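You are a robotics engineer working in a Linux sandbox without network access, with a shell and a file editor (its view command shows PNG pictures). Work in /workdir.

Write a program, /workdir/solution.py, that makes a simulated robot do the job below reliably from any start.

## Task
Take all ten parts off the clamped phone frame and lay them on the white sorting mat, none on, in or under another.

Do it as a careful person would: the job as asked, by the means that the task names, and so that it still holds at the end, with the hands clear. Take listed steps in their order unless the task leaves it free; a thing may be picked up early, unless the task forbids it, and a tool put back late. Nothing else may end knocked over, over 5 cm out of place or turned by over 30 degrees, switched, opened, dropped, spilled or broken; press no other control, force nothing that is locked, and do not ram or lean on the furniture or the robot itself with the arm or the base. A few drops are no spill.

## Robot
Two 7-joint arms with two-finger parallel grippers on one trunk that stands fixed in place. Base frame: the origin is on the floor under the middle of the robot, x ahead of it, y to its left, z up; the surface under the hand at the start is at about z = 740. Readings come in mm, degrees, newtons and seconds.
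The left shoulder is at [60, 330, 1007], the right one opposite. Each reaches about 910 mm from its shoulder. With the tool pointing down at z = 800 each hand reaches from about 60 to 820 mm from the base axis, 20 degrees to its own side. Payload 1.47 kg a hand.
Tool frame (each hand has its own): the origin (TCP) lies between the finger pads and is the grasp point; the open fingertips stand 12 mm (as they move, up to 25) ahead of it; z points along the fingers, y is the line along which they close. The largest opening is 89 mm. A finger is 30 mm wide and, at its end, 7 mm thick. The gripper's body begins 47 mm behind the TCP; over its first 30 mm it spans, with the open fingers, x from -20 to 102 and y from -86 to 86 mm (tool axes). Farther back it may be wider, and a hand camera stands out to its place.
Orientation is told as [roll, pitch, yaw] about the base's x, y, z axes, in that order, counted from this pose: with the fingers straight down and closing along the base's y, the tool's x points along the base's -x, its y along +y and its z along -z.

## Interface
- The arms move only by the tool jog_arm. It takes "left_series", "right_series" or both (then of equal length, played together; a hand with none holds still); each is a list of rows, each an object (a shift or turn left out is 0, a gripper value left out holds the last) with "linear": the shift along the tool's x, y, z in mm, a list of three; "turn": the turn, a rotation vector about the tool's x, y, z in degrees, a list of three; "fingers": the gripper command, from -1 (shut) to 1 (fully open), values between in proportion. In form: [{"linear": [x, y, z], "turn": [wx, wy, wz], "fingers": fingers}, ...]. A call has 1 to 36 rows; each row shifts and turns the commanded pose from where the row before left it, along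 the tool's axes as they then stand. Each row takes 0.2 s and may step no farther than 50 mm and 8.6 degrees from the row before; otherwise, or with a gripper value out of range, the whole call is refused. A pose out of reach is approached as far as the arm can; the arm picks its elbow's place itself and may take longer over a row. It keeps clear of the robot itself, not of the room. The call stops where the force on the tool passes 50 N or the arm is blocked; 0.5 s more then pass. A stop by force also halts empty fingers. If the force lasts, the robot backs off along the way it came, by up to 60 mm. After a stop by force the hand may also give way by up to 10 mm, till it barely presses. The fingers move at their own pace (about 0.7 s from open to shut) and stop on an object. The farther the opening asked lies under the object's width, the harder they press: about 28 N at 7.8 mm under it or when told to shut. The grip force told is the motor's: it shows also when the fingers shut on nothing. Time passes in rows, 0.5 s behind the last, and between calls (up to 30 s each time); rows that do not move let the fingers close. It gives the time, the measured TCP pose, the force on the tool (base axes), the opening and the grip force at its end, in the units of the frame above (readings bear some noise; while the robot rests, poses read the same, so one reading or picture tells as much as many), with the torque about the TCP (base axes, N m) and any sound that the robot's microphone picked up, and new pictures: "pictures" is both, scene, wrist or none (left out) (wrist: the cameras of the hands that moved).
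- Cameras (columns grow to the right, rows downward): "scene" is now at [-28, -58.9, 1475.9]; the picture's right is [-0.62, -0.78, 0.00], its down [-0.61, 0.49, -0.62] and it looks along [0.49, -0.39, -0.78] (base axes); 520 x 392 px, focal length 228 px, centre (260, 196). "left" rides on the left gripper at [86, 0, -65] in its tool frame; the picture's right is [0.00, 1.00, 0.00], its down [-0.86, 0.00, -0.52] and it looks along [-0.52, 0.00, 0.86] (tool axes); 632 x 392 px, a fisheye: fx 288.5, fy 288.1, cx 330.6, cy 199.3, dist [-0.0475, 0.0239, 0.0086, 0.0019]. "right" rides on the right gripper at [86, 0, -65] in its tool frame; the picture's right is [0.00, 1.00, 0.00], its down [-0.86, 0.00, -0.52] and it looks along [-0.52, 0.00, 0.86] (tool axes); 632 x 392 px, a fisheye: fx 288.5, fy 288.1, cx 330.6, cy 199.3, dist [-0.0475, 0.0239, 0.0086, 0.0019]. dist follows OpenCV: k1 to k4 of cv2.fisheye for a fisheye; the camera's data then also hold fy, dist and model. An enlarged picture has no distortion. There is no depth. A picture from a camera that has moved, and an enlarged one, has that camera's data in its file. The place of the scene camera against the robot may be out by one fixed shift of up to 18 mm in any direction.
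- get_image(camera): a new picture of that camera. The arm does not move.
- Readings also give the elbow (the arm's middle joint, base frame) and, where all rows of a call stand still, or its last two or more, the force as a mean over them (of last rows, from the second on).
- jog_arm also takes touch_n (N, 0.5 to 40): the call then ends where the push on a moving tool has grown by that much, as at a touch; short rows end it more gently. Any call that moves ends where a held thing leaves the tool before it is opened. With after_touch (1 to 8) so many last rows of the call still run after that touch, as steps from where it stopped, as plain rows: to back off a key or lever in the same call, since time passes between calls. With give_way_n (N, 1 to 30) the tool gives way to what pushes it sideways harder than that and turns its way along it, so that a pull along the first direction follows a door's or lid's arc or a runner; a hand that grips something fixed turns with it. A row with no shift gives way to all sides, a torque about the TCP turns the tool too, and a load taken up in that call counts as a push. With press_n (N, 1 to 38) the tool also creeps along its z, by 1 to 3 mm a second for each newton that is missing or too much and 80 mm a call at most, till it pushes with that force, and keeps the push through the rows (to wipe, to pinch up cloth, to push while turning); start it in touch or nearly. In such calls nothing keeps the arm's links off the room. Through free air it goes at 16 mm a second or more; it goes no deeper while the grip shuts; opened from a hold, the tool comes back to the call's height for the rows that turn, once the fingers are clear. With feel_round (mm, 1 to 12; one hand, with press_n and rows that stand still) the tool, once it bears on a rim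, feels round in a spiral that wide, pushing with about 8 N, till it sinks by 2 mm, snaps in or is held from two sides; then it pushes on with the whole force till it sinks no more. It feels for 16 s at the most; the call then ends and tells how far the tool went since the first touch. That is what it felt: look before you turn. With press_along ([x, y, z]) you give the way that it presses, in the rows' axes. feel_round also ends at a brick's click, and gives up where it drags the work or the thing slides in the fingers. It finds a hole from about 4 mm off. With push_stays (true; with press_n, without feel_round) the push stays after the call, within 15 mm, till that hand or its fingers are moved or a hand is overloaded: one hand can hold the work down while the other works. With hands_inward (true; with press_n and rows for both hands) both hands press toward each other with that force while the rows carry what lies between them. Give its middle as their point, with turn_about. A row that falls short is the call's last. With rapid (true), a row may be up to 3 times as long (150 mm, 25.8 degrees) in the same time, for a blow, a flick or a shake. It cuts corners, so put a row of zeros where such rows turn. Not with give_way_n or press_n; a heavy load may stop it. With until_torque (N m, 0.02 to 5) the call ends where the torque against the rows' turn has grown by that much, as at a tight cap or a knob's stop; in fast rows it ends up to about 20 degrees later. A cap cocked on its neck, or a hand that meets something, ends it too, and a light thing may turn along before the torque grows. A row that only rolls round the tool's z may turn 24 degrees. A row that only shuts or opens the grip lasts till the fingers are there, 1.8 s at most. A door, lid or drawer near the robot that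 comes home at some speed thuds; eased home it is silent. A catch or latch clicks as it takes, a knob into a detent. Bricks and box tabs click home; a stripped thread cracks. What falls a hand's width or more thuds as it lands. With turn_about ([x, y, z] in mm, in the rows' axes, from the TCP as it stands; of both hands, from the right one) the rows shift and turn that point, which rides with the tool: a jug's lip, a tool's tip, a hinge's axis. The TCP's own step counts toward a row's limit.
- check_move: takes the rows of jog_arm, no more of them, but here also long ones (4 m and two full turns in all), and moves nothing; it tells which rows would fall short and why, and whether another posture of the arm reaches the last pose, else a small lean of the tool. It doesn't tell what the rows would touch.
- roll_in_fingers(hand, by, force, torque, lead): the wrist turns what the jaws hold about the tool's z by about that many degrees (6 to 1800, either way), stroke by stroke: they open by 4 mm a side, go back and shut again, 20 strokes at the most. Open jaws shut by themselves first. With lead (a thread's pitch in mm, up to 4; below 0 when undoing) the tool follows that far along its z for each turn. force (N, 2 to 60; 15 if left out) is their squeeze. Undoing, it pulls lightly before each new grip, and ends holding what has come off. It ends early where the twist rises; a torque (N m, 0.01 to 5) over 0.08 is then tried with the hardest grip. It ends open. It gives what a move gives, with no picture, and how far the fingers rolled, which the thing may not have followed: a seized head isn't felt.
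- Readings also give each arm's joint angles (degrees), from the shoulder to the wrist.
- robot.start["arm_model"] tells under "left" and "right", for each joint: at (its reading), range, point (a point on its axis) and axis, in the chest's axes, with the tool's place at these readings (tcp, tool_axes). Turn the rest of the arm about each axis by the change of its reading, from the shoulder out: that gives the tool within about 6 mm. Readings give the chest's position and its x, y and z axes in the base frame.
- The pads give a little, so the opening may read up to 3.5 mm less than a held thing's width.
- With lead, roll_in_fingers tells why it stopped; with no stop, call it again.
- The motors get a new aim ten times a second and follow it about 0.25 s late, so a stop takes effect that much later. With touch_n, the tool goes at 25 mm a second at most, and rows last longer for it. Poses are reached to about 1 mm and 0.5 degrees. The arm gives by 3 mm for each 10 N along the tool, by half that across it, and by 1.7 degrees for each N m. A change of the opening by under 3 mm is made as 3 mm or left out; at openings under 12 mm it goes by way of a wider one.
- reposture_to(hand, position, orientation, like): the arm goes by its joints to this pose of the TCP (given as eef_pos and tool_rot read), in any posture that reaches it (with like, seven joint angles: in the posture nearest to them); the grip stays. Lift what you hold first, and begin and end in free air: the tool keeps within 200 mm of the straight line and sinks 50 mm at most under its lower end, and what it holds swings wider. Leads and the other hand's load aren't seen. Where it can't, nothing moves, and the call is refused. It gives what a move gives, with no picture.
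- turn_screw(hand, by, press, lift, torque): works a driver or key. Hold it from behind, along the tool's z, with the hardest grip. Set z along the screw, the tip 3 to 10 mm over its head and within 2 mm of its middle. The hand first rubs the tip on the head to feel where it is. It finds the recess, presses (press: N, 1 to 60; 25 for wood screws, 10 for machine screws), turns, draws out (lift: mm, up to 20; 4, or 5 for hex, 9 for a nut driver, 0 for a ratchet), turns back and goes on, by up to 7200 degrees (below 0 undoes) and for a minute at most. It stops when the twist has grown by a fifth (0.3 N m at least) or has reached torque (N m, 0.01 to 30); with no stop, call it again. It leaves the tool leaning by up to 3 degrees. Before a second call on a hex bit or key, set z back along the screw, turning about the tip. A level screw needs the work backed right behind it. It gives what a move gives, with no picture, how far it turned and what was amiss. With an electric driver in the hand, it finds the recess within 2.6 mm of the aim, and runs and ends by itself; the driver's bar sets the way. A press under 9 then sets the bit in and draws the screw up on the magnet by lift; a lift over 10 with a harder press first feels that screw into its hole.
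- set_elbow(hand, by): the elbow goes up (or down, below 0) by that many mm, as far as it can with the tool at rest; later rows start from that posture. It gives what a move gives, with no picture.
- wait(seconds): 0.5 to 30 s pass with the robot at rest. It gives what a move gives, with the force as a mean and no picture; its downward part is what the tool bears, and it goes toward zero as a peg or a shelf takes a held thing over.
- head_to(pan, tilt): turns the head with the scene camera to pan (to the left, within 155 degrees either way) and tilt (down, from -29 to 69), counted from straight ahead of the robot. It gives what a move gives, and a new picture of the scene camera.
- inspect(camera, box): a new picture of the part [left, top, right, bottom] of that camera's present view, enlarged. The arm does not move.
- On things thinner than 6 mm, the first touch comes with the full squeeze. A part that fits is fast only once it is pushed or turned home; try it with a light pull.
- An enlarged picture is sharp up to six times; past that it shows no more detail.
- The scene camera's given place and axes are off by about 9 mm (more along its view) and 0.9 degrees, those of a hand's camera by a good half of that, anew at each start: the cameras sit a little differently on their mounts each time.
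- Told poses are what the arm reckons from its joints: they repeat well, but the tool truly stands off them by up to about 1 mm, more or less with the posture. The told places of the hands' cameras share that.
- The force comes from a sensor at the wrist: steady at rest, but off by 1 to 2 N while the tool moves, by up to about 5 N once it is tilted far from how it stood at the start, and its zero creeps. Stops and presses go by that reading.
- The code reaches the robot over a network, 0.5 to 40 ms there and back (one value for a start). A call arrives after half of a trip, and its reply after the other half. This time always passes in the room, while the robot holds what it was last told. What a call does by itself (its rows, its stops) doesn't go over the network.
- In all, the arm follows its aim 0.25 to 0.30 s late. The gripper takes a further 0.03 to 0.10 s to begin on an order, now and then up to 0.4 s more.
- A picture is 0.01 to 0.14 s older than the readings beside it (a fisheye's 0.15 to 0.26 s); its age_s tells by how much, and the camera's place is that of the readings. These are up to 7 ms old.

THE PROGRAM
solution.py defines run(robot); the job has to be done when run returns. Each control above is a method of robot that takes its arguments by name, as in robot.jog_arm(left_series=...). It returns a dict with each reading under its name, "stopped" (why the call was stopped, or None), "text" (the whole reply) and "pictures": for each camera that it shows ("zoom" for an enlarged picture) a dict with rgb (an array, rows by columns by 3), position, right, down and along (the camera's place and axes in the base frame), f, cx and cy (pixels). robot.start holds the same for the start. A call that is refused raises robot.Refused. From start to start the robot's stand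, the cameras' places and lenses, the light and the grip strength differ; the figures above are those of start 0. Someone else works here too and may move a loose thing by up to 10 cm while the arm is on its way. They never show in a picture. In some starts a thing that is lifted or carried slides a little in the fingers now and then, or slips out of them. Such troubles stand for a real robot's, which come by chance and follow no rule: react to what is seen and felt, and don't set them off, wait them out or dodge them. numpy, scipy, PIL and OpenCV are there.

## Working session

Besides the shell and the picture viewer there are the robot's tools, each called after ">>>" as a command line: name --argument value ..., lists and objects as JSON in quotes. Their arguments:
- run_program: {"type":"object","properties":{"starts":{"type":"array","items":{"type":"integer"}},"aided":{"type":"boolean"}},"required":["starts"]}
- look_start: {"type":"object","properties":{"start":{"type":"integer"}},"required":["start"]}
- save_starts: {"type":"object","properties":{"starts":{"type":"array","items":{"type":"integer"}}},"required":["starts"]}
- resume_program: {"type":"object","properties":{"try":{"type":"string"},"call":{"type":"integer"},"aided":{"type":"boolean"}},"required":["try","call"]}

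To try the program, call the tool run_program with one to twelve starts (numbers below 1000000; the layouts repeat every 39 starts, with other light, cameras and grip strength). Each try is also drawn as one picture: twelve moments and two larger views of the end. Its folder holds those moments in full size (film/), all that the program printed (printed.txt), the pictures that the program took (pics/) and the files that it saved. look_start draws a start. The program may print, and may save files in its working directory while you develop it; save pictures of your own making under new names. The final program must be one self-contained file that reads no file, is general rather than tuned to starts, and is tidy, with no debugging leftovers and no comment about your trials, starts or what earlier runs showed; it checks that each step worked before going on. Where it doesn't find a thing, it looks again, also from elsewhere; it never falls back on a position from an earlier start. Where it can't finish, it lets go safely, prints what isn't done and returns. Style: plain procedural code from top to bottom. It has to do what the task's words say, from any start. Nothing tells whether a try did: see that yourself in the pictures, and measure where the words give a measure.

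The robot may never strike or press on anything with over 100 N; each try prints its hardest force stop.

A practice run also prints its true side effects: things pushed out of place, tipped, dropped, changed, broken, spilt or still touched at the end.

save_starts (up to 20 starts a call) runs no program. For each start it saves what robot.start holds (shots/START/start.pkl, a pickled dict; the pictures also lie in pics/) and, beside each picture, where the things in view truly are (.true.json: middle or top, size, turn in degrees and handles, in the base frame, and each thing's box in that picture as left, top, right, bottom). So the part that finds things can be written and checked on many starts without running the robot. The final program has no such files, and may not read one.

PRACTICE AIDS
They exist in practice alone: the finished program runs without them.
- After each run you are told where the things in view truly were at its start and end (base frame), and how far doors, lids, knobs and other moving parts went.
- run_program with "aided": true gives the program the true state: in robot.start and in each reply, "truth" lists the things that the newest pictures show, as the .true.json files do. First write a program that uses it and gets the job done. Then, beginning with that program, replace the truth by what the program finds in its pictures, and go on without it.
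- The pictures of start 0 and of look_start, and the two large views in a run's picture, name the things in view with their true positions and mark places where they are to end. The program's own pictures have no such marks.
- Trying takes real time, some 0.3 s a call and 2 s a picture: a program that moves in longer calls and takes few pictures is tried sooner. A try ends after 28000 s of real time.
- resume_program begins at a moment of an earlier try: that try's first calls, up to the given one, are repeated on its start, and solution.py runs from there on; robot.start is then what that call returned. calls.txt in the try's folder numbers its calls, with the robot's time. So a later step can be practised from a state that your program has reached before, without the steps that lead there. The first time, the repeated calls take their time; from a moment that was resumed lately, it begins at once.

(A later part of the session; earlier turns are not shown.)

```bash
cd /workdir && cat src/e_plan.py src/f_survey.py
```

```text
# ---------------------------------------------------------------- planning a grip and a spot on the mat

HAND_CORNERS = np.array([[x, y, -47.0] for x, y in ((102, 45), (102, -45), (-20, 86), (-20, -86), (30, 86), (30, -86))])
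AWAY = np.r_[np.arange(0.25, 14, 0.5), np.arange(15, 45, 2.0)]
SLACKS = {0.6: 0.0, 1.2: 1.6, 2.0: 2.4, 3.0: 2.8}


def surroundings(job, part):
    others = [other for other in job["parts"] if other is not part and other["place"] != "lost"]
    return [job["bench"], job["board"], job["frame"], job["brackets"], *others]


def lies_on(upper, lower):
    return hidden([lower], middle_of(lower) - 1e4 * UP, to_world(upper["pose"], upper["points"])).any()


def fingertips(opening):
    reach = opening / 2 + FINGER_THICKNESS
    return np.array([[x, y, tip_length(opening)] for x in (-15, 0, 15) for y in (-reach, reach)])


def depth_map(things, frame, xs, ys):
    """How far along the frame's z the first surface lies, for rows of y and columns of x."""
    depth = np.full((len(ys), len(xs)), 99.0)
    grid = np.stack([*np.meshgrid(xs, ys), 0 * depth], -1)
    for thing in things:
        pose = np.linalg.inv(frame) @ thing["pose"]
        for piece in (piece for piece in thing["blocks"] if piece["solid"]):
            corners = to_world(pose, np.vstack([piece["top"], piece["bottom"]]))
            low, high = corners.min(0), corners.max(0)
            window = np.ix_((ys > low[1]) & (ys < high[1]), (xs > low[0]) & (xs < high[0]))
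            if depth[window].size:
                enter, leave = crossing(piece, to_local(pose, grid[window]), pose[2, :3])
                depth[window] = np.minimum(depth[window], np.where(enter < leave, enter, 99.0))
    return depth


def free_depth(depth, start, end):
    """How deep the tips can go at each x, where the fingers sweep from start to end off the part's two sides."""
    into_round = np.maximum(start - AWAY, AWAY - end).clip(-TIP_ROUNDING, 0) + TIP_ROUNDING
    recess = TIP_ROUNDING - np.sqrt(TIP_ROUNDING ** 2 - into_round ** 2)
    recess = np.where(AWAY > end, 15 + 0.8 * (AWAY - end - 7).clip(0), np.where(AWAY < start, 99, recess))
    return minimum_filter1d((depth + np.tile(recess, 2)[:, None]).min(0), 61)


def side_faces(part, axis, way):
    """Points round the faces that a pad may press on one side of the part; film is left out."""
    faces = []
    for piece in part["blocks"]:
        box = piece["box"].copy()
        if np.ptp(box[:, 2]) > 1 and abs(box[way, axis] - part["box"][way, axis]) < 0.6:
            box[:, :2] += np.array([[1], [-1]]) * piece["corner"] * (0.3 if axis == 2 else 1.0)
            box[:, axis] = piece["box"][way, axis]
            ticks = [np.linspace(low, high, int(2 * (high - low)) + 1) for low, high in box.T]
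            grid = np.stack(np.meshgrid(*ticks), -1).reshape(-1, 3)
            faces.append(grid[np.isclose(grid[:, None], box).any(1).sum(1) > 1])
    return np.vstack(faces)


def resting_pose(part):
    """The part's pose, turned level about its middle."""
    axes = part["pose"][:3, :3]
    upper = axes[:, np.abs(axes[2]).argmax()]
    tilt = unit(np.cross(upper * np.sign(upper[2]), UP)) * np.degrees(np.arccos(min(abs(upper[2]), 1)))
    return nudge(np.r_[0, 0, 0, tilt], middle_of(part)) @ part["pose"]


def best_grip(part, things, axes, faces, lean):
    """The best place for fingers held in these axes: the tool's pose, its slack and merit, or None.

    The rounded tips ride over a low side; leaning fingers bite it better, with their corners.
    """
    frame = make_pose(axes, middle_of(part))
    sides = sorted((to_local(frame, face) for face in faces), key=lambda side: side[:, 1].mean())
    near, far = sides[0][:, 1].min(), sides[1][:, 1].max()
    span = np.abs(np.vstack(sides)[:, 0]).max()
    xs = np.arange(-span - 31, span + 31, 0.5)
    depth = depth_map(things, frame, xs, np.r_[near - AWAY, far + AWAY])
    between = [np.abs(side[:, 0] - xs[:, None]) < 15 for side in sides]
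    shoulder = np.max([np.where(inside, side[:, 2], 99).min(1) for inside, side in zip(between, sides)], axis=0)
    underside = outline_of(part)[:, 2].min() - frame[2, 3]
    best = None
    for slack, bonus in SLACKS.items():
        limit = free_depth(depth, 0, FINGER_THICKNESS + 2 * slack)
        bears = (free_depth(depth, slack, FINGER_THICKNESS + slack) < limit + 0.4) & (limit < shoulder + 5.5)
        tip = np.where(bears, limit, np.minimum(limit - 0.5, shoulder + 5))
        pressed = [inside & (side[:, 2] < tip[:, None] - TIP_ROUNDING) for inside, side in zip(between, sides)]
        offsets = [np.linalg.norm((side @ axes.T)[:, :2] - (side[:, 1:2] * axes[:2, 1]), axis=1) for side in sides]
        lever = np.max([np.where(touch, offset, 99).min(1) for touch, offset in zip(pressed, offsets)], axis=0)
        patch = np.min([touch.sum(1) for touch in pressed], axis=0) / 2
        hang = underside - (xs * axes[2, 0] - 15 * abs(axes[2, 0]) + tip * axes[2, 2])
        overlap = tip - shoulder
        bite = overlap + 0.04 * min(abs(lean), 20) - 0.4
        merit = (bonus + np.interp(bite, [2.1, 2.5, 3, 4.5], [-5, -1, 1, 1.8]) + 0.1 * np.minimum(patch, 10)
                 - 0.4 * np.sqrt((lever - np.min(offsets[0])).clip(0)) - 0.4 * (hang - 1).clip(0) - 0.01 * np.abs(xs))
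        merit = minimum_filter1d(np.where((bite > 2.1) & (np.abs(xs) < span + 15), merit, -99), 7)
        k = merit.argmax()
        if merit[k] > (best["merit"] if best else -99) and far - near + 2 * slack < FULL_OPENING - 2:
            origin = to_world(frame, [xs[k], (near + far) / 2, tip[k] - tip_length(far - near)])
            best = {"tool": make_pose(axes, origin), "width": far - near, "slack": slack, "bears": bears[k],
                    "overlap": overlap[k], "merit": merit[k]}
    return best


def hand_cost(job, axes, origins):
    """What it costs to hold the hand there: infinite out of reach, or where its body would come too low."""
    strain = arm_strain(job, axes, origins)
    lowest = np.atleast_2d(origins)[:, 2] + (HAND_CORNERS @ axes[2]).min()
    return np.where((strain < 1) & (lowest > job["bench"]["pose"][2, 3] + 36), 2 * strain ** 2, np.inf)


def possible_grips(job, part):
    """Grips on the part as it lies, the best for each closing line, lean and camera side."""
    things = surroundings(job, part)
    grips = {}
    for twist in (0, 30, 60) if part["blocks"][0]["corner"] else (0,):
        turned = dict(part, pose=part["pose"] @ make_pose(spin(twist), 0))
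        own = turned["pose"][:3, :3]
        upright = np.abs(own[2]).argmax()
        down = -own[:, upright] * np.sign(own[2, upright])
        for axis in (axis for axis in range(3) if axis != upright and np.ptp(part["box"][:, axis]) < 80):
            faces = [to_world(turned["pose"], side_faces(part, axis, way)) for way in (0, 1)]
            square = np.column_stack([np.cross(own[:, axis], down), own[:, axis], down])
            for lean, roll in product((0, 8, -8, 15, -15, 22, -22, 30, -30, 40, -40), (0, 2.5, -2.5, 4.5, -4.5)):
                axes = square @ turn([roll, 0, 0]) @ turn([0, lean, 0])
                rough = middle_of(part) - 24 * axes[:, 2] + 6 * UP
                flips = [flip for flip in (0, 180) if np.isfinite(hand_cost(job, axes @ spin(flip), rough)[0])]
                grip = best_grip(turned, things, axes, faces, lean) if flips else None
                for flip in flips if grip else ():
                    tool = grip["tool"] @ make_pose(spin(flip), 0)
                    kind = twist, axis, lean
                    merit = (grip["merit"] - hand_cost(job, tool[:3, :3], tool[:3, 3])[0] - 0.02 * abs(lean)
                             - 0.1 * abs(roll) - 1.5 * part["failed"].count(kind))
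                    if merit > grips.get((kind, flip), {"merit": -99})["merit"]:
                        grips[kind, flip] = dict(grip, kind=kind, merit=merit, hold=np.linalg.inv(part["pose"]) @ tool)
    return sorted(grips.values(), key=lambda grip: -grip["merit"])


def room_on_mat(job, part):
    """A map of the mat, a pixel to the millimetre, of the distances to the other parts and to the mat's border."""
    half = job["mat"]["box"][1, :2]
    free = np.ones((2 * half[::-1]).astype(int), np.uint8)
    for other in job["parts"]:
        if other is not part and other["place"] != "lost":
            corners = to_local(job["mat"]["pose"], outline_of(other))[:, :2] + half
            cv2.fillConvexPoly(free, cv2.convexHull(corners.round().astype(np.int32)), 0)
    x, y = np.meshgrid(*(length - np.abs(np.arange(2 * length) - length) for length in half))
    return np.dstack([cv2.distanceTransform(free, cv2.DIST_L2, 5).clip(0, 99), np.minimum(x, y) - 1]).astype(np.float32)


def best_spot(job, part, grip, room):
    """Where to lay the part so held: its pose on the mat and the cost, which is infinite without room."""
    mat, middle, level = job["mat"], middle_of(part), resting_pose(part)
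    spots = to_world(mat["pose"], level_grid([0, 0, 0], 120, 8).reshape(-1, 3))
    square = heading(mat["pose"][:, 0]) - heading(level[:, np.abs(level[2, :3]).argmin()])
    shape = np.vstack([part["corners"], part["points"][::8]])
    tips = to_world(grip["hold"], fingertips(grip["width"] + 8))
    distance = np.linalg.norm(spots - job["frame"]["pose"][:3, 3], axis=1)
    outwards = np.cross(outward(job, mat["pose"][:3, 3]), UP)
    best = None, np.inf
    for yaw, tilt in product(range(0, 360, 45), (0, 8, 16, 24)):
        pose = shifted(nudge(np.r_[0, 0, 0, tilt * outwards], middle) @ nudge([0, 0, 0, 0, 0, square + yaw], middle)
                       @ level, -middle)
        body, fingers, tool = to_world(pose, shape), to_world(pose, tips), pose @ grip["hold"]
        places = spots - min(body[:, 2].min(), fingers[:, 2].min()) * UP
        cost = hand_cost(job, tool[:3, :3], places + tool[:3, 3] + 8 * UP)
        if np.isinf(cost).all():
            continue
        (gap, border), (finger_gap, _) = (
            sample(room, to_local(mat["pose"], spots[:, None] + points)[..., :2] + mat["box"][1, :2]).min(1).T
            for points in (body, fingers))
        fall = places[0, 2] - spots[0, 2] - np.abs(level[2, :3]) @ np.ptp(part["box"], axis=0) / 2
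        cost += (0.3 * fall + 0.04 * tilt + 0.3 * (yaw % 90 > 0) + 0.08 * (24 - gap).clip(0)
                 + 0.08 * (24 - border).clip(0) + 0.05 * (12 - finger_gap).clip(0) - 0.003 * distance)
        cost[(gap < 9) | (border < 10) | (finger_gap < 5)] = np.inf
        if cost.min() < best[1]:
            best = shifted(pose, places[cost.argmin()]), cost.min()
    return best


def plan_transfer(job, part):
    """The best grip together with its spot on the mat, or None."""
    room = room_on_mat(job, part)
    best = None
    for grip in possible_grips(job, part)[:20]:
        if best is None or grip["merit"] + 1.3 > best["merit"]:
            spot, cost = best_spot(job, part, grip, room)
            if grip["merit"] - cost > (best["merit"] if best else -99):
                best = dict(grip, spot=spot, merit=grip["merit"] - cost)
    return best


# ---------------------------------------------------------------- looking round

ON_BENCH = np.array([1, 1, 0, 0, 0, 0.5])
BLUE_TINT, WHITE_TINT = [-1, 0, 1], [1, 1, 1]


def fingers_now(job):
    return make_thing("fingers", finger_blocks(job["opening"]), 50, job["tool"])


def look(job, point, radius):
    """An enlarged picture, from the right hand, of what lies within the radius of a point."""
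    lens = dict(job["lens"], camera=job["tool"] @ job["camera_on_tool"])
    pixels = project(lens, job["mount"], point + radius * spin(0)[0] @ turn(np.outer(range(0, 360, 30), UP)))
    low = pixels.min(0).clip([110, 0], [480, 320])
    high = pixels.max(0).clip(low + 70, [550, 390])
    picture = job["robot"].inspect(camera="right", box=[int(edge) for edge in (*low, *high)])["pictures"]["zoom"]
    return dict(make_view(picture), hand=[fingers_now(job)])


def look_widely(job):
    return dict(make_view(job["robot"].get_image(camera="right")["pictures"]["right"]), hand=[fingers_now(job)])


def hover_over(job, point, height, yaw):
    """Aim the open hand at a point from a height, turned by yaw from outward, and leaning no more than it must."""
    out = outward(job, point)
    poses = [above_things(job, backed(make_pose(tool_axes(heading(out) + yaw, lean * np.cross(out, UP)), point), height))
             for lean in (0, 8, -8, 16, -16, 24, 32, 40)]
    travel(job, min(poses, key=lambda pose: max(arm_strain(job, pose[:3, :3], pose[:3, 3])[0], 0.4)), FULL_OPENING)


def look_over(job, points):
    """A picture of the stretch of bench round each point, from high above it."""
    views = []
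    for point in points:
        hover_over(job, point, 200, 180)
        views.append(dict(look(job, point, 175), aim=point))
    return views


def frame_group(job):
    return [job["frame"], *(part for part in job["parts"] if part["place"] == "seat")]


def moved(things, motion):
    return [dict(thing, pose=motion @ thing["pose"]) for thing in things]


def shift_frame(job, motion):
    for thing in (*frame_group(job), job["brackets"]):
        thing["pose"] = motion @ thing["pose"]


def find_board(job):
    """Spot the blue work board with the head camera, turning the head if need be."""
    picture = job["robot"].start["pictures"]["scene"]
    for pan, tilt in ((-35, 50), (5, 45), (45, 45), (-70, 45), (0, 65)):
        pose, likeness = find_sheet(make_view(picture), np.eye(4), job["board"], BLUE_TINT, [400, 0, BENCH_Z], 700)
        if likeness > 0.45:
            job["board"]["pose"] = pose
            return True
        picture = job["robot"].head_to(pan=pan, tilt=tilt)["pictures"]["scene"]
    return False


def spot_frame(job, view, radius):
    """The motion that best lays the frame on a view, and the support for it."""
    freedom = [5, 5, 0, 0, 0, 3] if job["calibrated"] else [5, 5, 5, 1, 1, 3]
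    pivot = to_world(job["frame"]["pose"], [0, 0, 25])
    grid = level_grid(pivot, radius + 90, 1.5)
    matches = match_from_above(edge_field(view, job["mount"], grid), grid, frame_group(job), pivot, pivot[2] - 3)
    fits = [(np.eye(4), 0.0)]
    for (_, place, yaw), flip in product(matches[:3], (0, 180)):
        guess = nudge(np.r_[place - pivot, 0, 0, yaw + flip], pivot)
        motion, _, support = fit_edges([view], job["mount"], moved(frame_group(job), guess), [], freedom, (6, 4, 3, 2))
        fits.append((motion @ guess, support - 1e-4 * abs(heading((motion @ guess)[:, 0]))))
    return max(fits, key=lambda fit: fit[1])


def find_frame(job):
    """Search for the clamped frame round where it was last thought to be, from several sides if need be."""
    centre = job["frame"]["pose"][:3, 3]
    for yaw, height in ((180, 170), (100, 190), (260, 190), (180, 240)):
        hover_over(job, centre + 25 * UP, height, yaw)
        motion, support = spot_frame(job, look(job, centre + 25 * UP, 200), 130)
        if support > 0.3:
            shift_frame(job, nudge([*(to_world(motion, centre) - centre)[:2], 0, 0, 0, heading(motion[:, 0])], centre))
            return True
    return False


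def find_mat(job):
    """Find the white mat, and where the board now lies, from high over the bench."""
    centre = job["frame"]["pose"][:3, 3]
    targets = [centre + spin(angle) @ outward(job, centre) * reach for angle, reach in ((0, 0), (-90, 200), (90, 200))]
    for attempt in range(5):
        hover_over(job, targets[0], 230, 180)
        view = look_widely(job)
        for name, tint in (("board", BLUE_TINT), ("mat", WHITE_TINT)):
            pose, likeness = find_sheet(view, job["mount"], job[name], tint, centre, 600)
            if likeness > 0.8:
                options = [dict(job[name], pose=pose @ make_pose(spin(angle), 0)) for angle in (0, 90)]
                fits = [fit_edges([view], job["mount"], [sheet], [job["frame"]], 8 * ON_BENCH, (6, 4, 3, 2))
                        for sheet in options]
                best = np.argmax([fit[2] for fit in fits])
                job[name]["pose"] = fits[best][0] @ options[best]["pose"]
        if likeness > 0.8:
            job["lookouts"] = [job["mat"]["pose"][:3, 3], centre + 20 * UP]
            return True
        targets = [pose[:3, 3], *targets[1:]] if likeness > 0.4 and attempt == 0 else [*targets[1:], targets[0]]
    return False


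def calibrate(job, height):
    """Work out how the hand camera sits, from pictures of the frame from four sides."""
    centre = job["frame"]["pose"][:3, 3]
    marks = outline_of(job["frame"])[::10]
    views, seen = [], []
    for yaw, along in ((90, -45), (150, 45), (210, -45), (270, 45)):
        hover_over(job, to_world(job["frame"]["pose"], [along, 0, 25]), height, yaw)
        views.append(look(job, centre + 20 * UP, 120))
        seen.append(project(views[-1], job["mount"], to_world(spot_frame(job, views[-1], 25)[0], marks)))

    def misses(change):
        motion, mount = nudge(change[:6] * ON_BENCH, centre), nudge(change[6:], np.zeros(3))
        return np.r_[change, np.ravel([project(view, mount, to_world(motion, marks)) for view in views] - np.array(seen))]

    rough = least_squares(misses, np.zeros(12), loss="soft_l1").x
    shift_frame(job, nudge(rough[:6] * ON_BENCH, centre))
    motion, mount, support = fit_edges(views, nudge(rough[6:], np.zeros(3)), frame_group(job), [], 10 * ON_BENCH,
                                       (8, 6, 4, 3, 2, 2), [6, 6, 6, 0.8, 0.8, 0.8])
    if support > 0.45:
        shift_frame(job, motion)
        job.update(mount=mount, calibrated=True)
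    return job["calibrated"]


def centre_camera_on_fingers(job):
    """Take out the camera's last sideways error, which the two fingers show best."""
    set_opening(job, 25)
    job["robot"].wait(seconds=0.5)
    tip, half = tip_length(job["opening"]), job["opening"] / 2
    blocks = [block(-width, width, *sorted(way * (half + np.array(span))), tip - 15, tip - back, "black")
              for way in (-1, 1) for width, span, back in ((15, (0, 2), 2.5), (15.5, (2, FINGER_THICKNESS), 1.5))]
    view = dict(look(job, to_world(job["tool"], [0, 0, tip]), 35), hand=[])
    fingers = make_thing("fingers", blocks, 1, job["tool"])
    _, mount, support = fit_edges([view], job["mount"], [fingers], [], np.zeros(6), (10, 6, 4, 3), [1, 0.5, 0, 0, 0, 0])
    if support > 0.1:
        job["mount"] = shifted(job["mount"], [mount[0, 3] - job["mount"][0, 3], 0, 0])
```

```bash
cd /workdir && cat src/g_search.py src/h_work.py dev/tail.py dev/x_drop.py
```

```text
# ---------------------------------------------------------------- finding a part that got away

BOX_TURNS = Rotation.create_group("O").as_matrix()
OCTANTS = np.array(list(product((-1, 1), repeat=3)))


def changes(now, before, mount, grid):
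    """How far, from 0 to 1, two views from one place differ at each point of the grid."""
    new, old = (sample(view["shades"], project(view, mount, grid)) for view in (now, before))
    new -= np.median(new - old, axis=(0, 1))
    differs = np.maximum(new - cv2.dilate(old, np.ones((3, 3))), cv2.erode(old, np.ones((3, 3))) - new).max(2)
    differs = cv2.GaussianBlur(differs.clip(0, 0.2), (0, 0), 1.5)
    return cv2.dilate(((differs - 0.02) / 0.06).clip(0, 1), np.ones((5, 5)))


def likely_places(job, part, pairs):
    """Where the part's outline shows in pairs of a new and an old view, above all where they differ or it sat."""
    upright = dict(part, pose=make_pose(np.eye(3), -part["box"].mean(0)))
    seat = to_world(job["frame"]["pose"], PARTS[part["name"]][0])
    found = []
    for (now, before), height in product(pairs, (8, 28)):
        grid = level_grid([*now["aim"][:2], job["bench"]["pose"][2, 3] + height], 180, 1.0)
        at_seat = np.linalg.norm((grid - seat)[..., :2], axis=2) < np.linalg.norm(part["box"][1]) + 2
        weight = np.maximum(changes(now, before, job["mount"], grid), 0.2 + 0.6 * at_seat)
        weight /= 1 + np.sum((grid - middle_of(part)) ** 2, axis=2) / 250 ** 2
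        field = edge_field(now, job["mount"], grid) * weight[..., None].astype(np.float32)
        eye = (now["camera"] @ job["mount"])[:3, 3]
        found += [{"score": score, "pose": make_pose(spin(yaw), place), "sight": (place - eye) / (place - eye)[2]}
                  for score, place, yaw in match_from_above(field, grid, [upright], np.zeros(3), -99)]
    places = []
    for place in sorted(found, key=lambda place: -place["score"]):
        offsets = [other["pose"][:3, 3] - place["pose"][:3, 3] for other in places]
        if all(np.linalg.norm(offset - offset[2] * place["sight"]) > 7 for offset in offsets):
            places.append(place)
    return places


def height_map(things, grid):
    top = make_pose(np.diag([1.0, 1.0, -1.0]), (BENCH_Z + 80) * UP)
    return (top[2, 3] - depth_map(things, top, grid[0, :, 0], grid[:, 0, 1])).astype(np.float32)


def hull_points(part):
    """Points on the part's solid blocks, counted from its middle."""
    points = []
    for piece in (piece for piece in part["blocks"] if piece["solid"]):
        middle = piece["box"].mean(0)
        low, high = middle + (piece["box"] - middle) * [[0.72 if piece["corner"] else 1] * 2 + [1]]
        points += product(*(np.linspace(a, b, int((b - a) / 7) + 2) for a, b in zip(low, high)))
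    return np.array(points) - part["box"].mean(0)


def resting_heights(hull, axes, middles, heights, grid):
    """How high the middles lie when the part, so turned, is let down on what is there."""
    offsets = hull.astype(np.float32) @ axes.transpose(0, 2, 1).astype(np.float32)
    cells = ((middles[:, None, :2] + offsets[..., :2] - grid[0, 0, :2]) / (grid[0, 1, 0] - grid[0, 0, 0])).round()
    return (sample(heights, cells)[..., 0] - offsets[..., 2]).max(1)


def edge_agreement(part, axes, middles, fields, grid, stride):
    """For many poses of the part, by how much its edges agree better than chance with the fields seen from each eye."""
    own = (part["points"] - part["box"].mean(0))[::stride].astype(np.float32)
    visible = np.array([~hidden([dict(part, pose=np.eye(4))], corner * [500, 500, 1000], part["points"][::stride])
                        for corner in OCTANTS])
    turned = axes.transpose(0, 2, 1).astype(np.float32)
    offsets, directions = own @ turned, part["directions"][::stride].astype(np.float32) @ turned
    total = 0.0
    for eye, field in fields:
        rays = offsets + (middles - eye)[:, None].astype(np.float32)
        slant = rays[..., :2] / rays[..., 2:]
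        found = sample(field, (slant * np.float32(grid[0, 0, 2] - eye[2]) + np.float32(eye - grid[0, 0])[:2]) / 0.4)
        x, y = np.moveaxis(directions[..., :2] - slant * directions[..., 2:], -1, 0)
        length = np.sqrt(x * x + y * y) + 1e-6
        agreement = (found[..., 0] * (y * y - x * x) - found[..., 1] * 2 * x * y) / length - 0.25 * length
        total += np.sum(agreement * visible[((eye - middles)[:, None] @ axes > 0)[:, 0] @ [4, 2, 1]], axis=1)
    return total / len(own) / len(fields)


def fit_part(job, part, views, place):
    """The part's best pose near a place, and its merit; bred from many poses that rest on what is there."""
    things, hull = surroundings(job, part), hull_points(part)
    radius = np.linalg.norm(hull, axis=1).max()
    grid = level_grid(place["pose"][:3, 3], radius + 35, 0.4)
    heights = cv2.erode(height_map(things, grid), np.ones((5, 5)))
    fields = [((view["camera"] @ job["mount"])[:3, 3], edge_field(view, job["mount"], grid)) for view in views]

    def merits(axes, middles, blur, stride):
        blurred = [(eye, cv2.GaussianBlur(field, (0, 0), blur / 0.4)) for eye, field in fields]
        blurred = [(eye, field / (np.linalg.norm(field, axis=2, keepdims=True) + 0.3)) for eye, field in blurred]
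        gap = middles[:, 2] - resting_heights(hull, axes, middles, heights, grid)
        tilt = np.sort(np.abs(axes[:, 2]))[:, 1]
        return edge_agreement(part, axes, middles, blurred, grid, stride) - 0.03 * (np.abs(gap) - 1).clip(0) - 0.03 * tilt

    random = np.random.default_rng(part["tries"])
    lying = BOX_TURNS[np.abs(BOX_TURNS[:, 2]) @ np.ptp(part["box"], axis=0) < 14]
    count, degrees = 20000, 57 / radius
    tilts = random.normal(size=(count, 3)) * [1, 1, 0] * random.choice([0, 0, 5, 18], (count, 1))
    yaws = np.outer(random.normal(size=count) * 2.5 * degrees, UP)
    axes = turn(tilts) @ turn(yaws) @ place["pose"][:3, :3] @ lying[random.integers(len(lying), size=count)]
    middles = place["pose"][:3, 3] + random.normal(size=(count, 3)) * [2, 2, 0]
    for _ in range(2):
        middles += np.outer(resting_heights(hull, axes, middles, heights, grid) - middles[:, 2], place["sight"])
    brood = 1
    for blur, keep in ((1.2, 300), (1.0, 150), (0.8, 80), (0.6, 40), (0.4, 20), (0.3, 8)):
        score = merits(axes, middles, blur, len(part["points"]) // 90 + 1)
        best = np.arange(0, len(score), brood) + score.reshape(-1, brood).argmax(1)
        brood = 40
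        best = np.repeat(best[np.argsort(-score[best])[:keep]], brood)
        jitter = random.normal(size=(len(best), 6)) * blur * np.tile(np.linspace(0, 1, brood), keep)[:, None]
        axes, middles = turn(jitter[:, 3:] * degrees) @ axes[best], middles[best] + jitter[:, :3]
    poses = []
    for turned, middle in zip(axes[::brood], middles[::brood]):
        guess = dict(part, pose=make_pose(turned, middle - turned @ part["box"].mean(0)))
        poses.append(fit_edges(views, job["mount"], [guess], things, [1, 1, 1, *[degrees] * 3], (4, 3, 2))[0] @ guess["pose"])
    poses = np.array(poses)
    score = merits(poses[:, :3, :3], (poses @ [*part["box"].mean(0), 1])[:, :3], 0.3, 1)
    return poses[score.argmax()], score.max()


def set_at_rest(job, part):
    """Put a part that was just found into its seat, or flat on what it lies on, if it is that near to either."""
    level = dict(part, pose=resting_pose(part))
    grid = level_grid(middle_of(part), 70, 0.5)
    height = resting_heights(hull_points(part), level["pose"][None, :3, :3], middle_of(part)[None],
                             height_map(surroundings(job, part), grid), grid)[0]
    level["pose"] = shifted(level["pose"], (height - middle_of(part)[2]) * UP)
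    seated = dict(part, pose=job["frame"]["pose"] @ make_pose(np.eye(3), PARTS[part["name"]][0]))
    part["place"] = "loose"
    for option, place in ((level, "loose"), (seated, "seat")):
        apart = np.linalg.norm((outline_of(part)[:, None] - outline_of(option)) * [0.5, 0.5, 1], axis=2)
        if apart.min(1).max() < 0.8:
            part.update(pose=option["pose"], place=place)


def lies_well(job, part):
    """Whether the part lies on the mat itself, well inside it and apart from the others."""
    points = to_local(job["mat"]["pose"], to_world(part["pose"], np.vstack([part["corners"], part["points"]])))
    gap, border = sample(room_on_mat(job, part), points[:, :2] + job["mat"]["box"][1, :2]).min(0)
    tilt = np.sort(np.abs(part["pose"][2, :3]))[1]
    return gap > 3 and border > 6 and points[:, 2].min() < 1.5 and (tilt < 0.2 or part["blocks"][0]["corner"] > 0)


def look_closely(job, point, radius, first_yaw):
    views = []
    for yaw in (0, 85, 170):
        hover_over(job, point, 90, first_yaw + yaw)
        views.append(look(job, point, radius))
    return views


def locate(job, part):
    """Find a part that got away: first where the overview has changed, then farther round."""
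    radius = np.linalg.norm(part["box"][1]) + 40
    last = middle_of(part) * [1, 1, 0] + job["bench"]["pose"][2, 3] * UP
    best = None, 0.0
    for wider in (False, True):
        pairs = zip(job["overview"], part["before"])
        if wider:
            around = [last + spin(angle) @ outward(job, last) * 140 for angle in (0, 90, 180, 270)]
            pairs = [*zip(job["overview"], job["first overview"]), *((view, view) for view in look_over(job, around))]
        for place in likely_places(job, part, pairs)[:6 if wider else 4]:
            views = look_closely(job, place["pose"][:3, 3], radius, 75 + 20 * ((part["tries"] + wider) % 3))
            pose, merit = fit_part(job, part, views, place)
            middle = middle_of(dict(part, pose=pose))
            merit -= 0.05 * sum(np.linalg.norm(middle - empty) < 5 for empty in part["missed at"])
            best = max(best, (pose, merit), key=lambda fit: fit[1])
            if merit > 0.24:
                break
        if best[1] > 0.15:
            part["pose"] = best[0]
            set_at_rest(job, part)
            return True
    return False


def check_parts(job):
    """Look over the bench, make sure of the parts on the mat, and find those that are not where they should be."""
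    job["overview"] = look_over(job, job["lookouts"])
    view = job["overview"][0]
    if fit_edges([view], job["mount"], [job["mat"]], [job["frame"]], 2 * ON_BENCH, (4, 3, 2))[2] < 0.15:
        find_mat(job)
    for part in job["parts"]:
        if part["place"] == "mat":
            motion, _, support = fit_edges([view], job["mount"], [part], [], [3, 3, 0, 0, 0, 5], (8, 5, 3, 2))
            part["pose"] = motion @ part["pose"]
            part["place"] = "lost" if support < 0.25 else "mat"
    for part in job["parts"]:
        if part["place"] == "lost" and part["tries"] < MOST_TRIES:
            part["tries"] += 0 if locate(job, part) else 4
    for part in job["parts"]:
        if part["place"] in ("mat", "loose"):
            part["place"] = "mat" if lies_well(job, part) else "loose"


# ---------------------------------------------------------------- moving one part

def holding(job, grip):
    return abs(job["opening"] - grip["width"] + 1) < 3


def aim_at(job, part, grip):
    """Hover before the part and correct its place from a picture; tells whether it lies as expected."""
    travel(job, above_things(job, backed(part["pose"] @ grip["hold"], 30)), grip["width"] + 20)
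    view = look(job, middle_of(part), 70)
    group = frame_group(job) if part["place"] == "seat" else [part]
    others = [other for other in job["parts"] if other["place"] == "loose" and other is not part]
    motion, _, support = fit_edges([view], job["mount"], group, others, 2 * ON_BENCH, (10, 6, 4, 3, 2))
    if support < 0.15:
        return False
    if part["place"] == "seat":
        shift_frame(job, motion)
    else:
        part["pose"] = motion @ part["pose"]
    return True


def take_hold(job, part, grip):
    """Lower the fingers round the part and shut them; tells whether they hold it."""
    tool = part["pose"] @ grip["hold"]
    set_opening(job, grip["width"] + 2 * grip["slack"])
    if settle(job, backed(tool, grip["overlap"] + 3), 0.15 + 0.1 * grip["slack"]):
        return False
    extension = tip_length(grip["width"]) - tip_length(job["opening"])
    for _ in range(3):
        short = to_local(job["tool"], tool[:3, 3])[2] + extension * grip["bears"]
        touched = move(job, backed(job["command"], -short - 1.5 * grip["bears"]), 1.0, touch_n=1.5)
        short = to_local(job["tool"], tool[:3, 3])[2] + extension * grip["bears"]
        if short < (0.8 if touched else 0.4):
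            break
    if short > grip["overlap"] - 1:
        return False
    set_opening(job, 0)
    return holding(job, grip)


def carry(job, part, grip):
    """Lift the held part, bring it over its spot and set it down; gives False if it got away."""
    goal = grip["spot"] @ grip["hold"]
    height = job["bench"]["pose"][2, 3] + 40 + 0.05 * np.ptp(part["box"], axis=0).max()
    start = job["command"]
    if move(job, shifted(start, 8 * UP), 2) or not holding(job, grip):
        return False
    lifted = shifted(start, max(height - outline_of(part)[:, 2].min(), 12) * UP)
    over = shifted(goal, (height - job["bench"]["pose"][2, 3]) * UP)
    for pose, step in ((lifted, 8), (over, 16), (shifted(goal, 14 * UP), 8)):
        move(job, pose, step, level=True)
        if not holding(job, grip):
            return False
    if not move(job, shifted(goal, 3 * UP), 2.5, touch_n=2.5):
        move(job, shifted(goal, -3 * UP), 1.2, touch_n=2)
    return holding(job, grip)


def transfer(job, part, grip):
    """Try to move the part to its spot. It is then noted as on the mat, or as lost and to be looked for."""
    part.setdefault("before", job["overview"])
    part["tries"] += 1
    if not aim_at(job, part, grip):
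        if part["place"] != "seat":
            part["place"] = "lost"
        elif find_frame(job):
            find_mat(job)
        return
    part["place"] = "lost"
    if not take_hold(job, part, grip):
        part["failed"].append(grip["kind"])
        part["missed at"].append(middle_of(part))
        set_opening(job, grip["width"] + 2 * grip["slack"])
        return
    grip["hold"] = np.linalg.inv(part["pose"]) @ job["tool"]
    done = carry(job, part, grip)
    part["pose"] = job["tool"] @ np.linalg.inv(grip["hold"])
    if done:
        part.update(pose=resting_pose(part), place="mat")
        part["pose"][2, 3] += job["mat"]["pose"][2, 3] - outline_of(part)[:, 2].min()
    set_opening(job, max(grip["width"] + 7, 14))


def next_transfer(job):
    """The next part to move, with its grip: the first one that is easy to take, or else the easiest."""
    present = [part for part in job["parts"] if part["place"] != "lost"]
    plans = []
    for part in present:
        if part["place"] != "mat" and part["tries"] < MOST_TRIES and not any(
                lies_on(other, part) for other in present if other is not part):
            grip = plan_transfer(job, part)
            if grip:
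                plans.append((part, grip))
                if grip["merit"] > 2:
                    break
    return max(plans, key=lambda plan: plan[1]["merit"], default=None)


def start_job(robot):
    lens = make_view(robot.start["pictures"]["right"])
    job = {"robot": robot, "lens": lens, "mount": np.eye(4), "calibrated": False,
           "shoulder": np.add(robot.start["chest position"], robot.start["arm_model"]["right"]["point"][0])}
    note_reply(job, robot.start)
    job["command"] = job["tool"]
    job["camera_on_tool"] = np.linalg.inv(job["tool"]) @ lens["camera"]
    level = make_pose(np.eye(3), BENCH_Z * UP)
    for name, blocks, spacing in (("bench", BENCH, 500), ("board", BOARD, 5), ("mat", MAT, 5), ("frame", FRAME, 2.5),
                                  ("brackets", bracket_blocks(), 5)):
        job[name] = make_thing(name, blocks, spacing, level)
    job["parts"] = [dict(make_thing(name, blocks, 1.5, shifted(level, seat)), place="seat", tries=0, failed=[],
                         **{"missed at": []}) for name, (seat, blocks) in PARTS.items()]
    return job


def run(robot):
    job = start_job(robot)
    swing_left_arm_aside(job)
    if not find_board(job):
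        print("Nothing done: the work board was not found.")
        return
    shift_frame(job, job["board"]["pose"] @ np.linalg.inv(job["frame"]["pose"]))
    if not (find_frame(job) and (calibrate(job, 100) or calibrate(job, 130)) and find_mat(job)):
        print("Nothing done: the frame or the mat was not found.")
        return
    centre_camera_on_fingers(job)
    job["first overview"] = job["overview"] = look_over(job, job["lookouts"])
    while plan := next_transfer(job):
        transfer(job, *plan)
        check_parts(job)
    print([part["name"] for part in job["parts"] if part["place"] != "mat"])


# ---- dev logging (not part of the final program)
import time as _time, pickle as _pickle, traceback as _tb
np.set_printoptions(precision=2, suppress=True, linewidth=200)
_L = {'f': None, 't0': _time.time(), 'views': [], 'job': None, 'ev': []}
def _log(*a):
    if _L['f'] is None: _L['f'] = open('log.txt', 'w')
    print('%5.0f' % (_time.time() - _L['t0']), *a, file=_L['f'], flush=True)
def _snapshot(job):
    return {k: ([{a: (list(b) if isinstance(b, list) else b.copy() if a == 'pose' else b) for a, b in p.items() if a != 'before'} for p in v] if k == 'parts' else dict(v) if k in ('frame', 'board', 'mat', 'bench', 'brackets') else v)
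            for k, v in job.items() if k not in ('robot', 'reading', 'lens', 'overview', 'first overview')}
def _wrap(name, after):
    if name not in globals(): return
    f = globals()[name]
    def g(*a, **k):
        r = f(*a, **k); after(r, *a, **k); return r
    globals()[name] = g
def _loc(job, p): return to_local(job['frame']['pose'], p)
def _follow(r, job, path, **k):
    R = job['reading']; tips = to_world(job['tool'], fingertips(job['opening']))
    _log('   jog t%.0f n%d' % (R['t'], len(path)), ' '.join('%s%.1f' % (a[0], b) for a, b in k.items()), 'tcp', _loc(job, job['tool'][:3, 3]), 'miss', to_local(job['tool'], path[-1][:3, 3]), 'low %.1f w%.1f' % (_loc(job, tips)[:, 2].min(), job['opening']), 'F', R['right_force'], 'q', np.round(R['right_joint angles']).astype(int), 'el', int(R['right_elbow'][2]), (r or '')[:70].replace('stopped in row','STOP').replace('(right hand): the ',''))
_wrap('follow', _follow)
_wrap('set_opening', lambda r, job, w: _log('   open', round(w, 1), '->', job['opening'], 'F', job['reading']['right_force'], 'tcp', _loc(job, job['tool'][:3, 3])))
def _fit(r, views, mount, group, *a):
    c = middle_of(group[0])
    if not _L.get('quiet'): _log('   fit', group[0]['name'], len(group), 'd', to_world(r[0], c) - c, turn_vector(r[0][:3, :3]), 'mount', r[1][:3, 3], turn_vector(r[1][:3, :3]), 's%.2f' % r[2])
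_wrap('fit_edges', _fit)
_wrap('find_sheet', lambda r, v, m, sheet, *a: _log('   sheet', sheet['name'], None if r[0] is None else r[0][:3, 3], round(r[1], 2)))
def _view(r, job, *a):
    _L['views'].append({'view': {k: v for k, v in r.items() if isinstance(v, (list, type(None))) or np.size(v) < 100}, 'rgb': cv2.imencode('.png', np.round(np.exp(r['shades']) - 30).clip(0, 255).astype('u1'))[1], 'job': _snapshot(job)})
    r['index'] = len(_L['views']) - 1
    _log('   view', len(_L['views']) - 1)
_wrap('look', _view); _wrap('look_widely', _view)
def _plan(r, job):
    if r:
        p, g = r; tool = p['pose'] @ g['hold']
        _log('PLAN', p['name'], p['place'], 'm%.1f ov%.1f slack%.1f bears%d w%.1f' % (g['merit'], g['overlap'], g['slack'], g['bears'], g['width']), g['kind'], 'y', job['frame']['pose'][:3, :3].T @ tool[:3, 1], 'tcp', _loc(job, tool[:3, 3]), 'spot', _loc(job, g['spot'][:3, 3]))
_wrap('next_transfer', _plan)
for _n in ('aim_at', 'take_hold', 'carry', 'locate'):
    def _res(r, job, part, *a, _n=_n, **k):
        _log(' ', _n, part['name'], r)
        if not r or _n == 'locate': _L['ev'].append('%s:%s%s' % (_n, part['name'][:5], '' if not r else '+'))
    _wrap(_n, _res)
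_fit_part = fit_part
def fit_part(job, part, views, place):
    _L['quiet'] = True; r = _fit_part(job, part, views, place); _L['quiet'] = False
    q = dict(part, pose=r[0])
    _log('  FIT', part['name'], 'score %.2f' % place['score'], 'merit %.2f' % r[1], 'at', _loc(job, middle_of(q)), 'world', middle_of(q), 'up', r[0][2, :3], 'yaw %.0f' % heading(r[0][:, 0]), 'views', [v['index'] for v in views])
    _L.setdefault('fits', []).append(dict(name=part['name'], views=[v['index'] for v in views], place=place, pose=r[0], merit=r[1], before=[v['index'] for v in part['before']], after=[v['index'] for v in job['overview']]))
    return r
_wrap('check_parts', lambda r, job: _log('  STATE', ' '.join('%s:%s' % (p['name'][:4], p['place']) for p in job['parts'])))
_run = run
def run(robot):
    _L.update(f=None, t0=_time.time(), views=[], ev=[], fits=[])
    try: _run(robot)
    except Exception:
        _log(_tb.format_exc()); raise
    finally:
        _pickle.dump(_L['views'], open('views.pkl', 'wb')); _pickle.dump(_L['fits'], open('fits.pkl', 'wb'))
        print(' '.join(_L['ev']), '%.0fs' % (_time.time() - _L['t0']))


# ---- dev: let go of parts in mid-carry, to practise finding them again
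_carry = carry
_RNG = {}
def carry(job, part, grip):
    rng = _RNG.setdefault(id(job), np.random.default_rng(int(job['lens']['shades'].sum() * 10) % 99999))
    if part.get('drops', 0) >= 1: return _carry(job, part, grip)
    part['drops'] = part.get('drops', 0) + 1
    goal = grip["spot"] @ grip["hold"]; start = job['command']
    height = job["bench"]["pose"][2, 3] + 40 + 0.05 * np.ptp(part["box"], axis=0).max()
    move(job, shifted(start, 8 * UP), 2)
    move(job, shifted(start, max(height - outline_of(part)[:, 2].min(), 12) * UP), 8)
    path = path_to(job, shifted(goal, (height - 740) * UP), 16, True)
    us = np.array([_loc(job, (p @ np.linalg.inv(grip['hold']))[:3, 3])[0] for p in path])
    k = int(np.abs(us - rng.uniform(us[0] + 10, 175)).argmin())
    k = max(min(k, len(path) - 3), 0)
    poses, rows = [job['command']], []
    for g in path[:k + 3]:
        lin = np.round(to_local(poses[-1], g[:3, 3]), 1); ang = np.round(turn_vector(poses[-1][:3, :3].T @ g[:3, :3]), 1)
        rows.append({'linear': lin.tolist(), 'turn': ang.tolist()}); poses.append(poses[-1] @ make_pose(turn(ang), lin))
    rows[k]['fingers'] = finger_command(grip['width'] + 12)
    note_reply(job, job['robot'].jog_arm(right_series=rows)); job['command'] = job['tool']
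    _log('  LET GO', part['name'], 'u %.0f' % us[k])
    return False
```

```bash
cd /workdir && ls runs | tail -8; grep -h "sheet\|view\|fit " runs/026_start8/log.txt | cut -c1-170 | tail -30; cat dev/showviews.py dev/env.py
```

```text
021_start9
022_start0
022_start8
023_start0
024_start0
025_start0
026_start8
026_start9
   32    fit frame 11 d [-2.5  -1.85 -4.02] [-0.66  0.96 -0.02] mount [0. 0. 0.] [0. 0. 0.] s0.29
   32    fit frame 11 d [-0.16 -0.89 -2.47] [-0.86 -0.64  0.43] mount [0. 0. 0.] [0. 0. 0.] s0.22
   32    fit frame 11 d [-0.    0.2   0.39] [ 0.39  0.74 -0.15] mount [0. 0. 0.] [0. 0. 0.] s0.19
   37    view 4
   38    fit frame 11 d [ 0.51  0.17 -0.8 ] [ 0.98  0.25 -0.01] mount [0. 0. 0.] [0. 0. 0.] s0.65
   38    fit frame 11 d [ 0.43  0.23 -1.3 ] [0.75 0.25 0.06] mount [0. 0. 0.] [0. 0. 0.] s0.31
   38    fit frame 11 d [-0.57  0.07  0.05] [-0.26  0.05 -0.39] mount [0. 0. 0.] [0. 0. 0.] s0.21
   38    fit frame 11 d [-0.59 -0.03 -0.33] [-0.21  0.15  0.45] mount [0. 0. 0.] [0. 0. 0.] s0.16
   38    fit frame 11 d [-0.11 -0.35 -2.18] [-0.9  -0.33 -0.79] mount [0. 0. 0.] [0. 0. 0.] s0.18
   38    fit frame 11 d [-0.62 -0.29 -0.6 ] [-0.11  0.36 -0.27] mount [0. 0. 0.] [0. 0. 0.] s0.15
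   38    fit frame 11 d [-0.05 -0.08  0.  ] [ 0.    0.   -0.04] mount [-3.28  5.01  2.84] [-0.57  0.33 -0.  ] s0.60
   44    view 5
   44    sheet board [ 522.78 -249.92  740.  ] 0.98
   44    fit board 1 d [1.32 0.61 0.  ] [ 0.    0.   -0.06] mount [-3.28  5.01  2.84] [-0.57  0.33 -0.  ] s0.83
   44    fit board 1 d [0.02 1.79 0.  ] [ 0.    0.   -0.46] mount [-3.28  5.01  2.84] [-0.57  0.33 -0.  ] s0.03
   44    sheet mat [  40.78 -263.92  740.  ] 0.58
   52    view 6
   52    sheet board [ 534.78 -253.92  740.  ] 0.38
   52    sheet mat [ 514.78 -505.92  740.  ] 0.35
   56    view 7
   56    sheet board [ 536.78 -253.92  740.  ] 0.36
   56    sheet mat [ 516.78 -549.92  740.  ] 0.62
   61    view 8
   61    sheet board [ 522.78 -253.92  740.  ] 0.95
   61    fit board 1 d [0.76 4.94 0.  ] [ 0.    0.   -0.11] mount [-3.28  5.01  2.84] [-0.57  0.33 -0.  ] s0.83
   61    fit board 1 d [-0.04  1.98  0.  ] [ 0.    0.   -0.49] mount [-3.28  5.01  2.84] [-0.57  0.33 -0.  ] s0.01
   61    sheet mat [ 556.78 -631.92  740.  ] 0.35
   66    view 9
   66    sheet board [ 967.55 -661.15  740.  ] 0.55
   66    sheet mat [ 514.78 -507.92  740.  ] 0.36
import sys; sys.path.insert(0,'/workdir/dev')
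from env import *
def load(run):
    V=pickle.load(open('/workdir/runs/%s/views.pkl'%run,'rb'))
    for v in V:
        im=cv2.imdecode(v['rgb'],1)
        v['view']['shades']=np.log(im.astype(np.float32)+30)
        v['view'].setdefault('fisheye',None)
    return V
if __name__=='__main__':
    V=load(sys.argv[1]); idx=[int(a) for a in sys.argv[2:]]
    sheet([rgb(V[i]['view']) for i in idx],2,'/workdir/v/views.png')
    print([V[i]['view']['shades'].shape for i in idx])
import glob,pickle,sys,time,json,cv2,numpy as np
np.set_printoptions(precision=2,suppress=True,linewidth=170)
for f in sorted(glob.glob('/workdir/src/*.py')): exec(compile(open(f).read(),f,'exec'))
def rgb(view): return np.clip(np.exp(view['shades'])-30,0,255).astype('u1')[...,::-1].copy()
def overlay(view,mount,things,scale=2,others=(),colour=(255,0,255),im=None):
    if im is None: im=cv2.resize(rgb(view),None,fx=scale,fy=scale,interpolation=cv2.INTER_CUBIC)
    for t in things:
        p,_=edge_samples(t['blocks'],0.5)
        p=to_world(t['pose'],p); k=~hidden(list(things)+list(others),(view['camera']@mount)[:3,3],p)
        for q in (project(view,mount,p[k])+0.5)*scale-0.5:
            x,y=int(round(q[0])),int(round(q[1]))
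            if 0<=x<im.shape[1] and 0<=y<im.shape[0]: im[y,x]=colour
    return im
def truth(s): return {t['name']:t for f in glob.glob('/workdir/shots/%d/pics/*.true.json'%s) for t in json.load(open(f))['things']}
def sheet(ims,n,path):
    h=max(i.shape[0] for i in ims); w=max(i.shape[1] for i in ims)
    ims=[cv2.copyMakeBorder(i,0,h-i.shape[0],0,w-i.shape[1],0) for i in ims]
    while len(ims)%n: ims.append(np.zeros_like(ims[0]))
    cv2.imwrite(path,np.vstack([np.hstack(ims[i:i+n]) for i in range(0,len(ims),n)]))
```

```bash
cd /workdir && python dev/showviews.py 026_start8 5 6 7 8 && cp v/views.png v/v1.png && grep -h "sheet mat" runs/022_start8/log.txt | head -3; grep -n "view [0-9]*$" runs/022_start8/log.txt | head -8 | tr '\n' ' '; python dev/showviews.py 022_start8 5 6
```

```text
[(392, 632, 3), (392, 632, 3), (392, 632, 3), (392, 632, 3)]
   31    sheet mat [ 508.02 -553.65  740.  ] 0.95
3:   10    view 0 11:   16    view 1 13:   19    view 2 15:   23    view 3 17:   27    view 4 21:   31    view 5 29:   34    view 6 32:   37    view 7 [(392, 632, 3), (632, 632, 3)]
```

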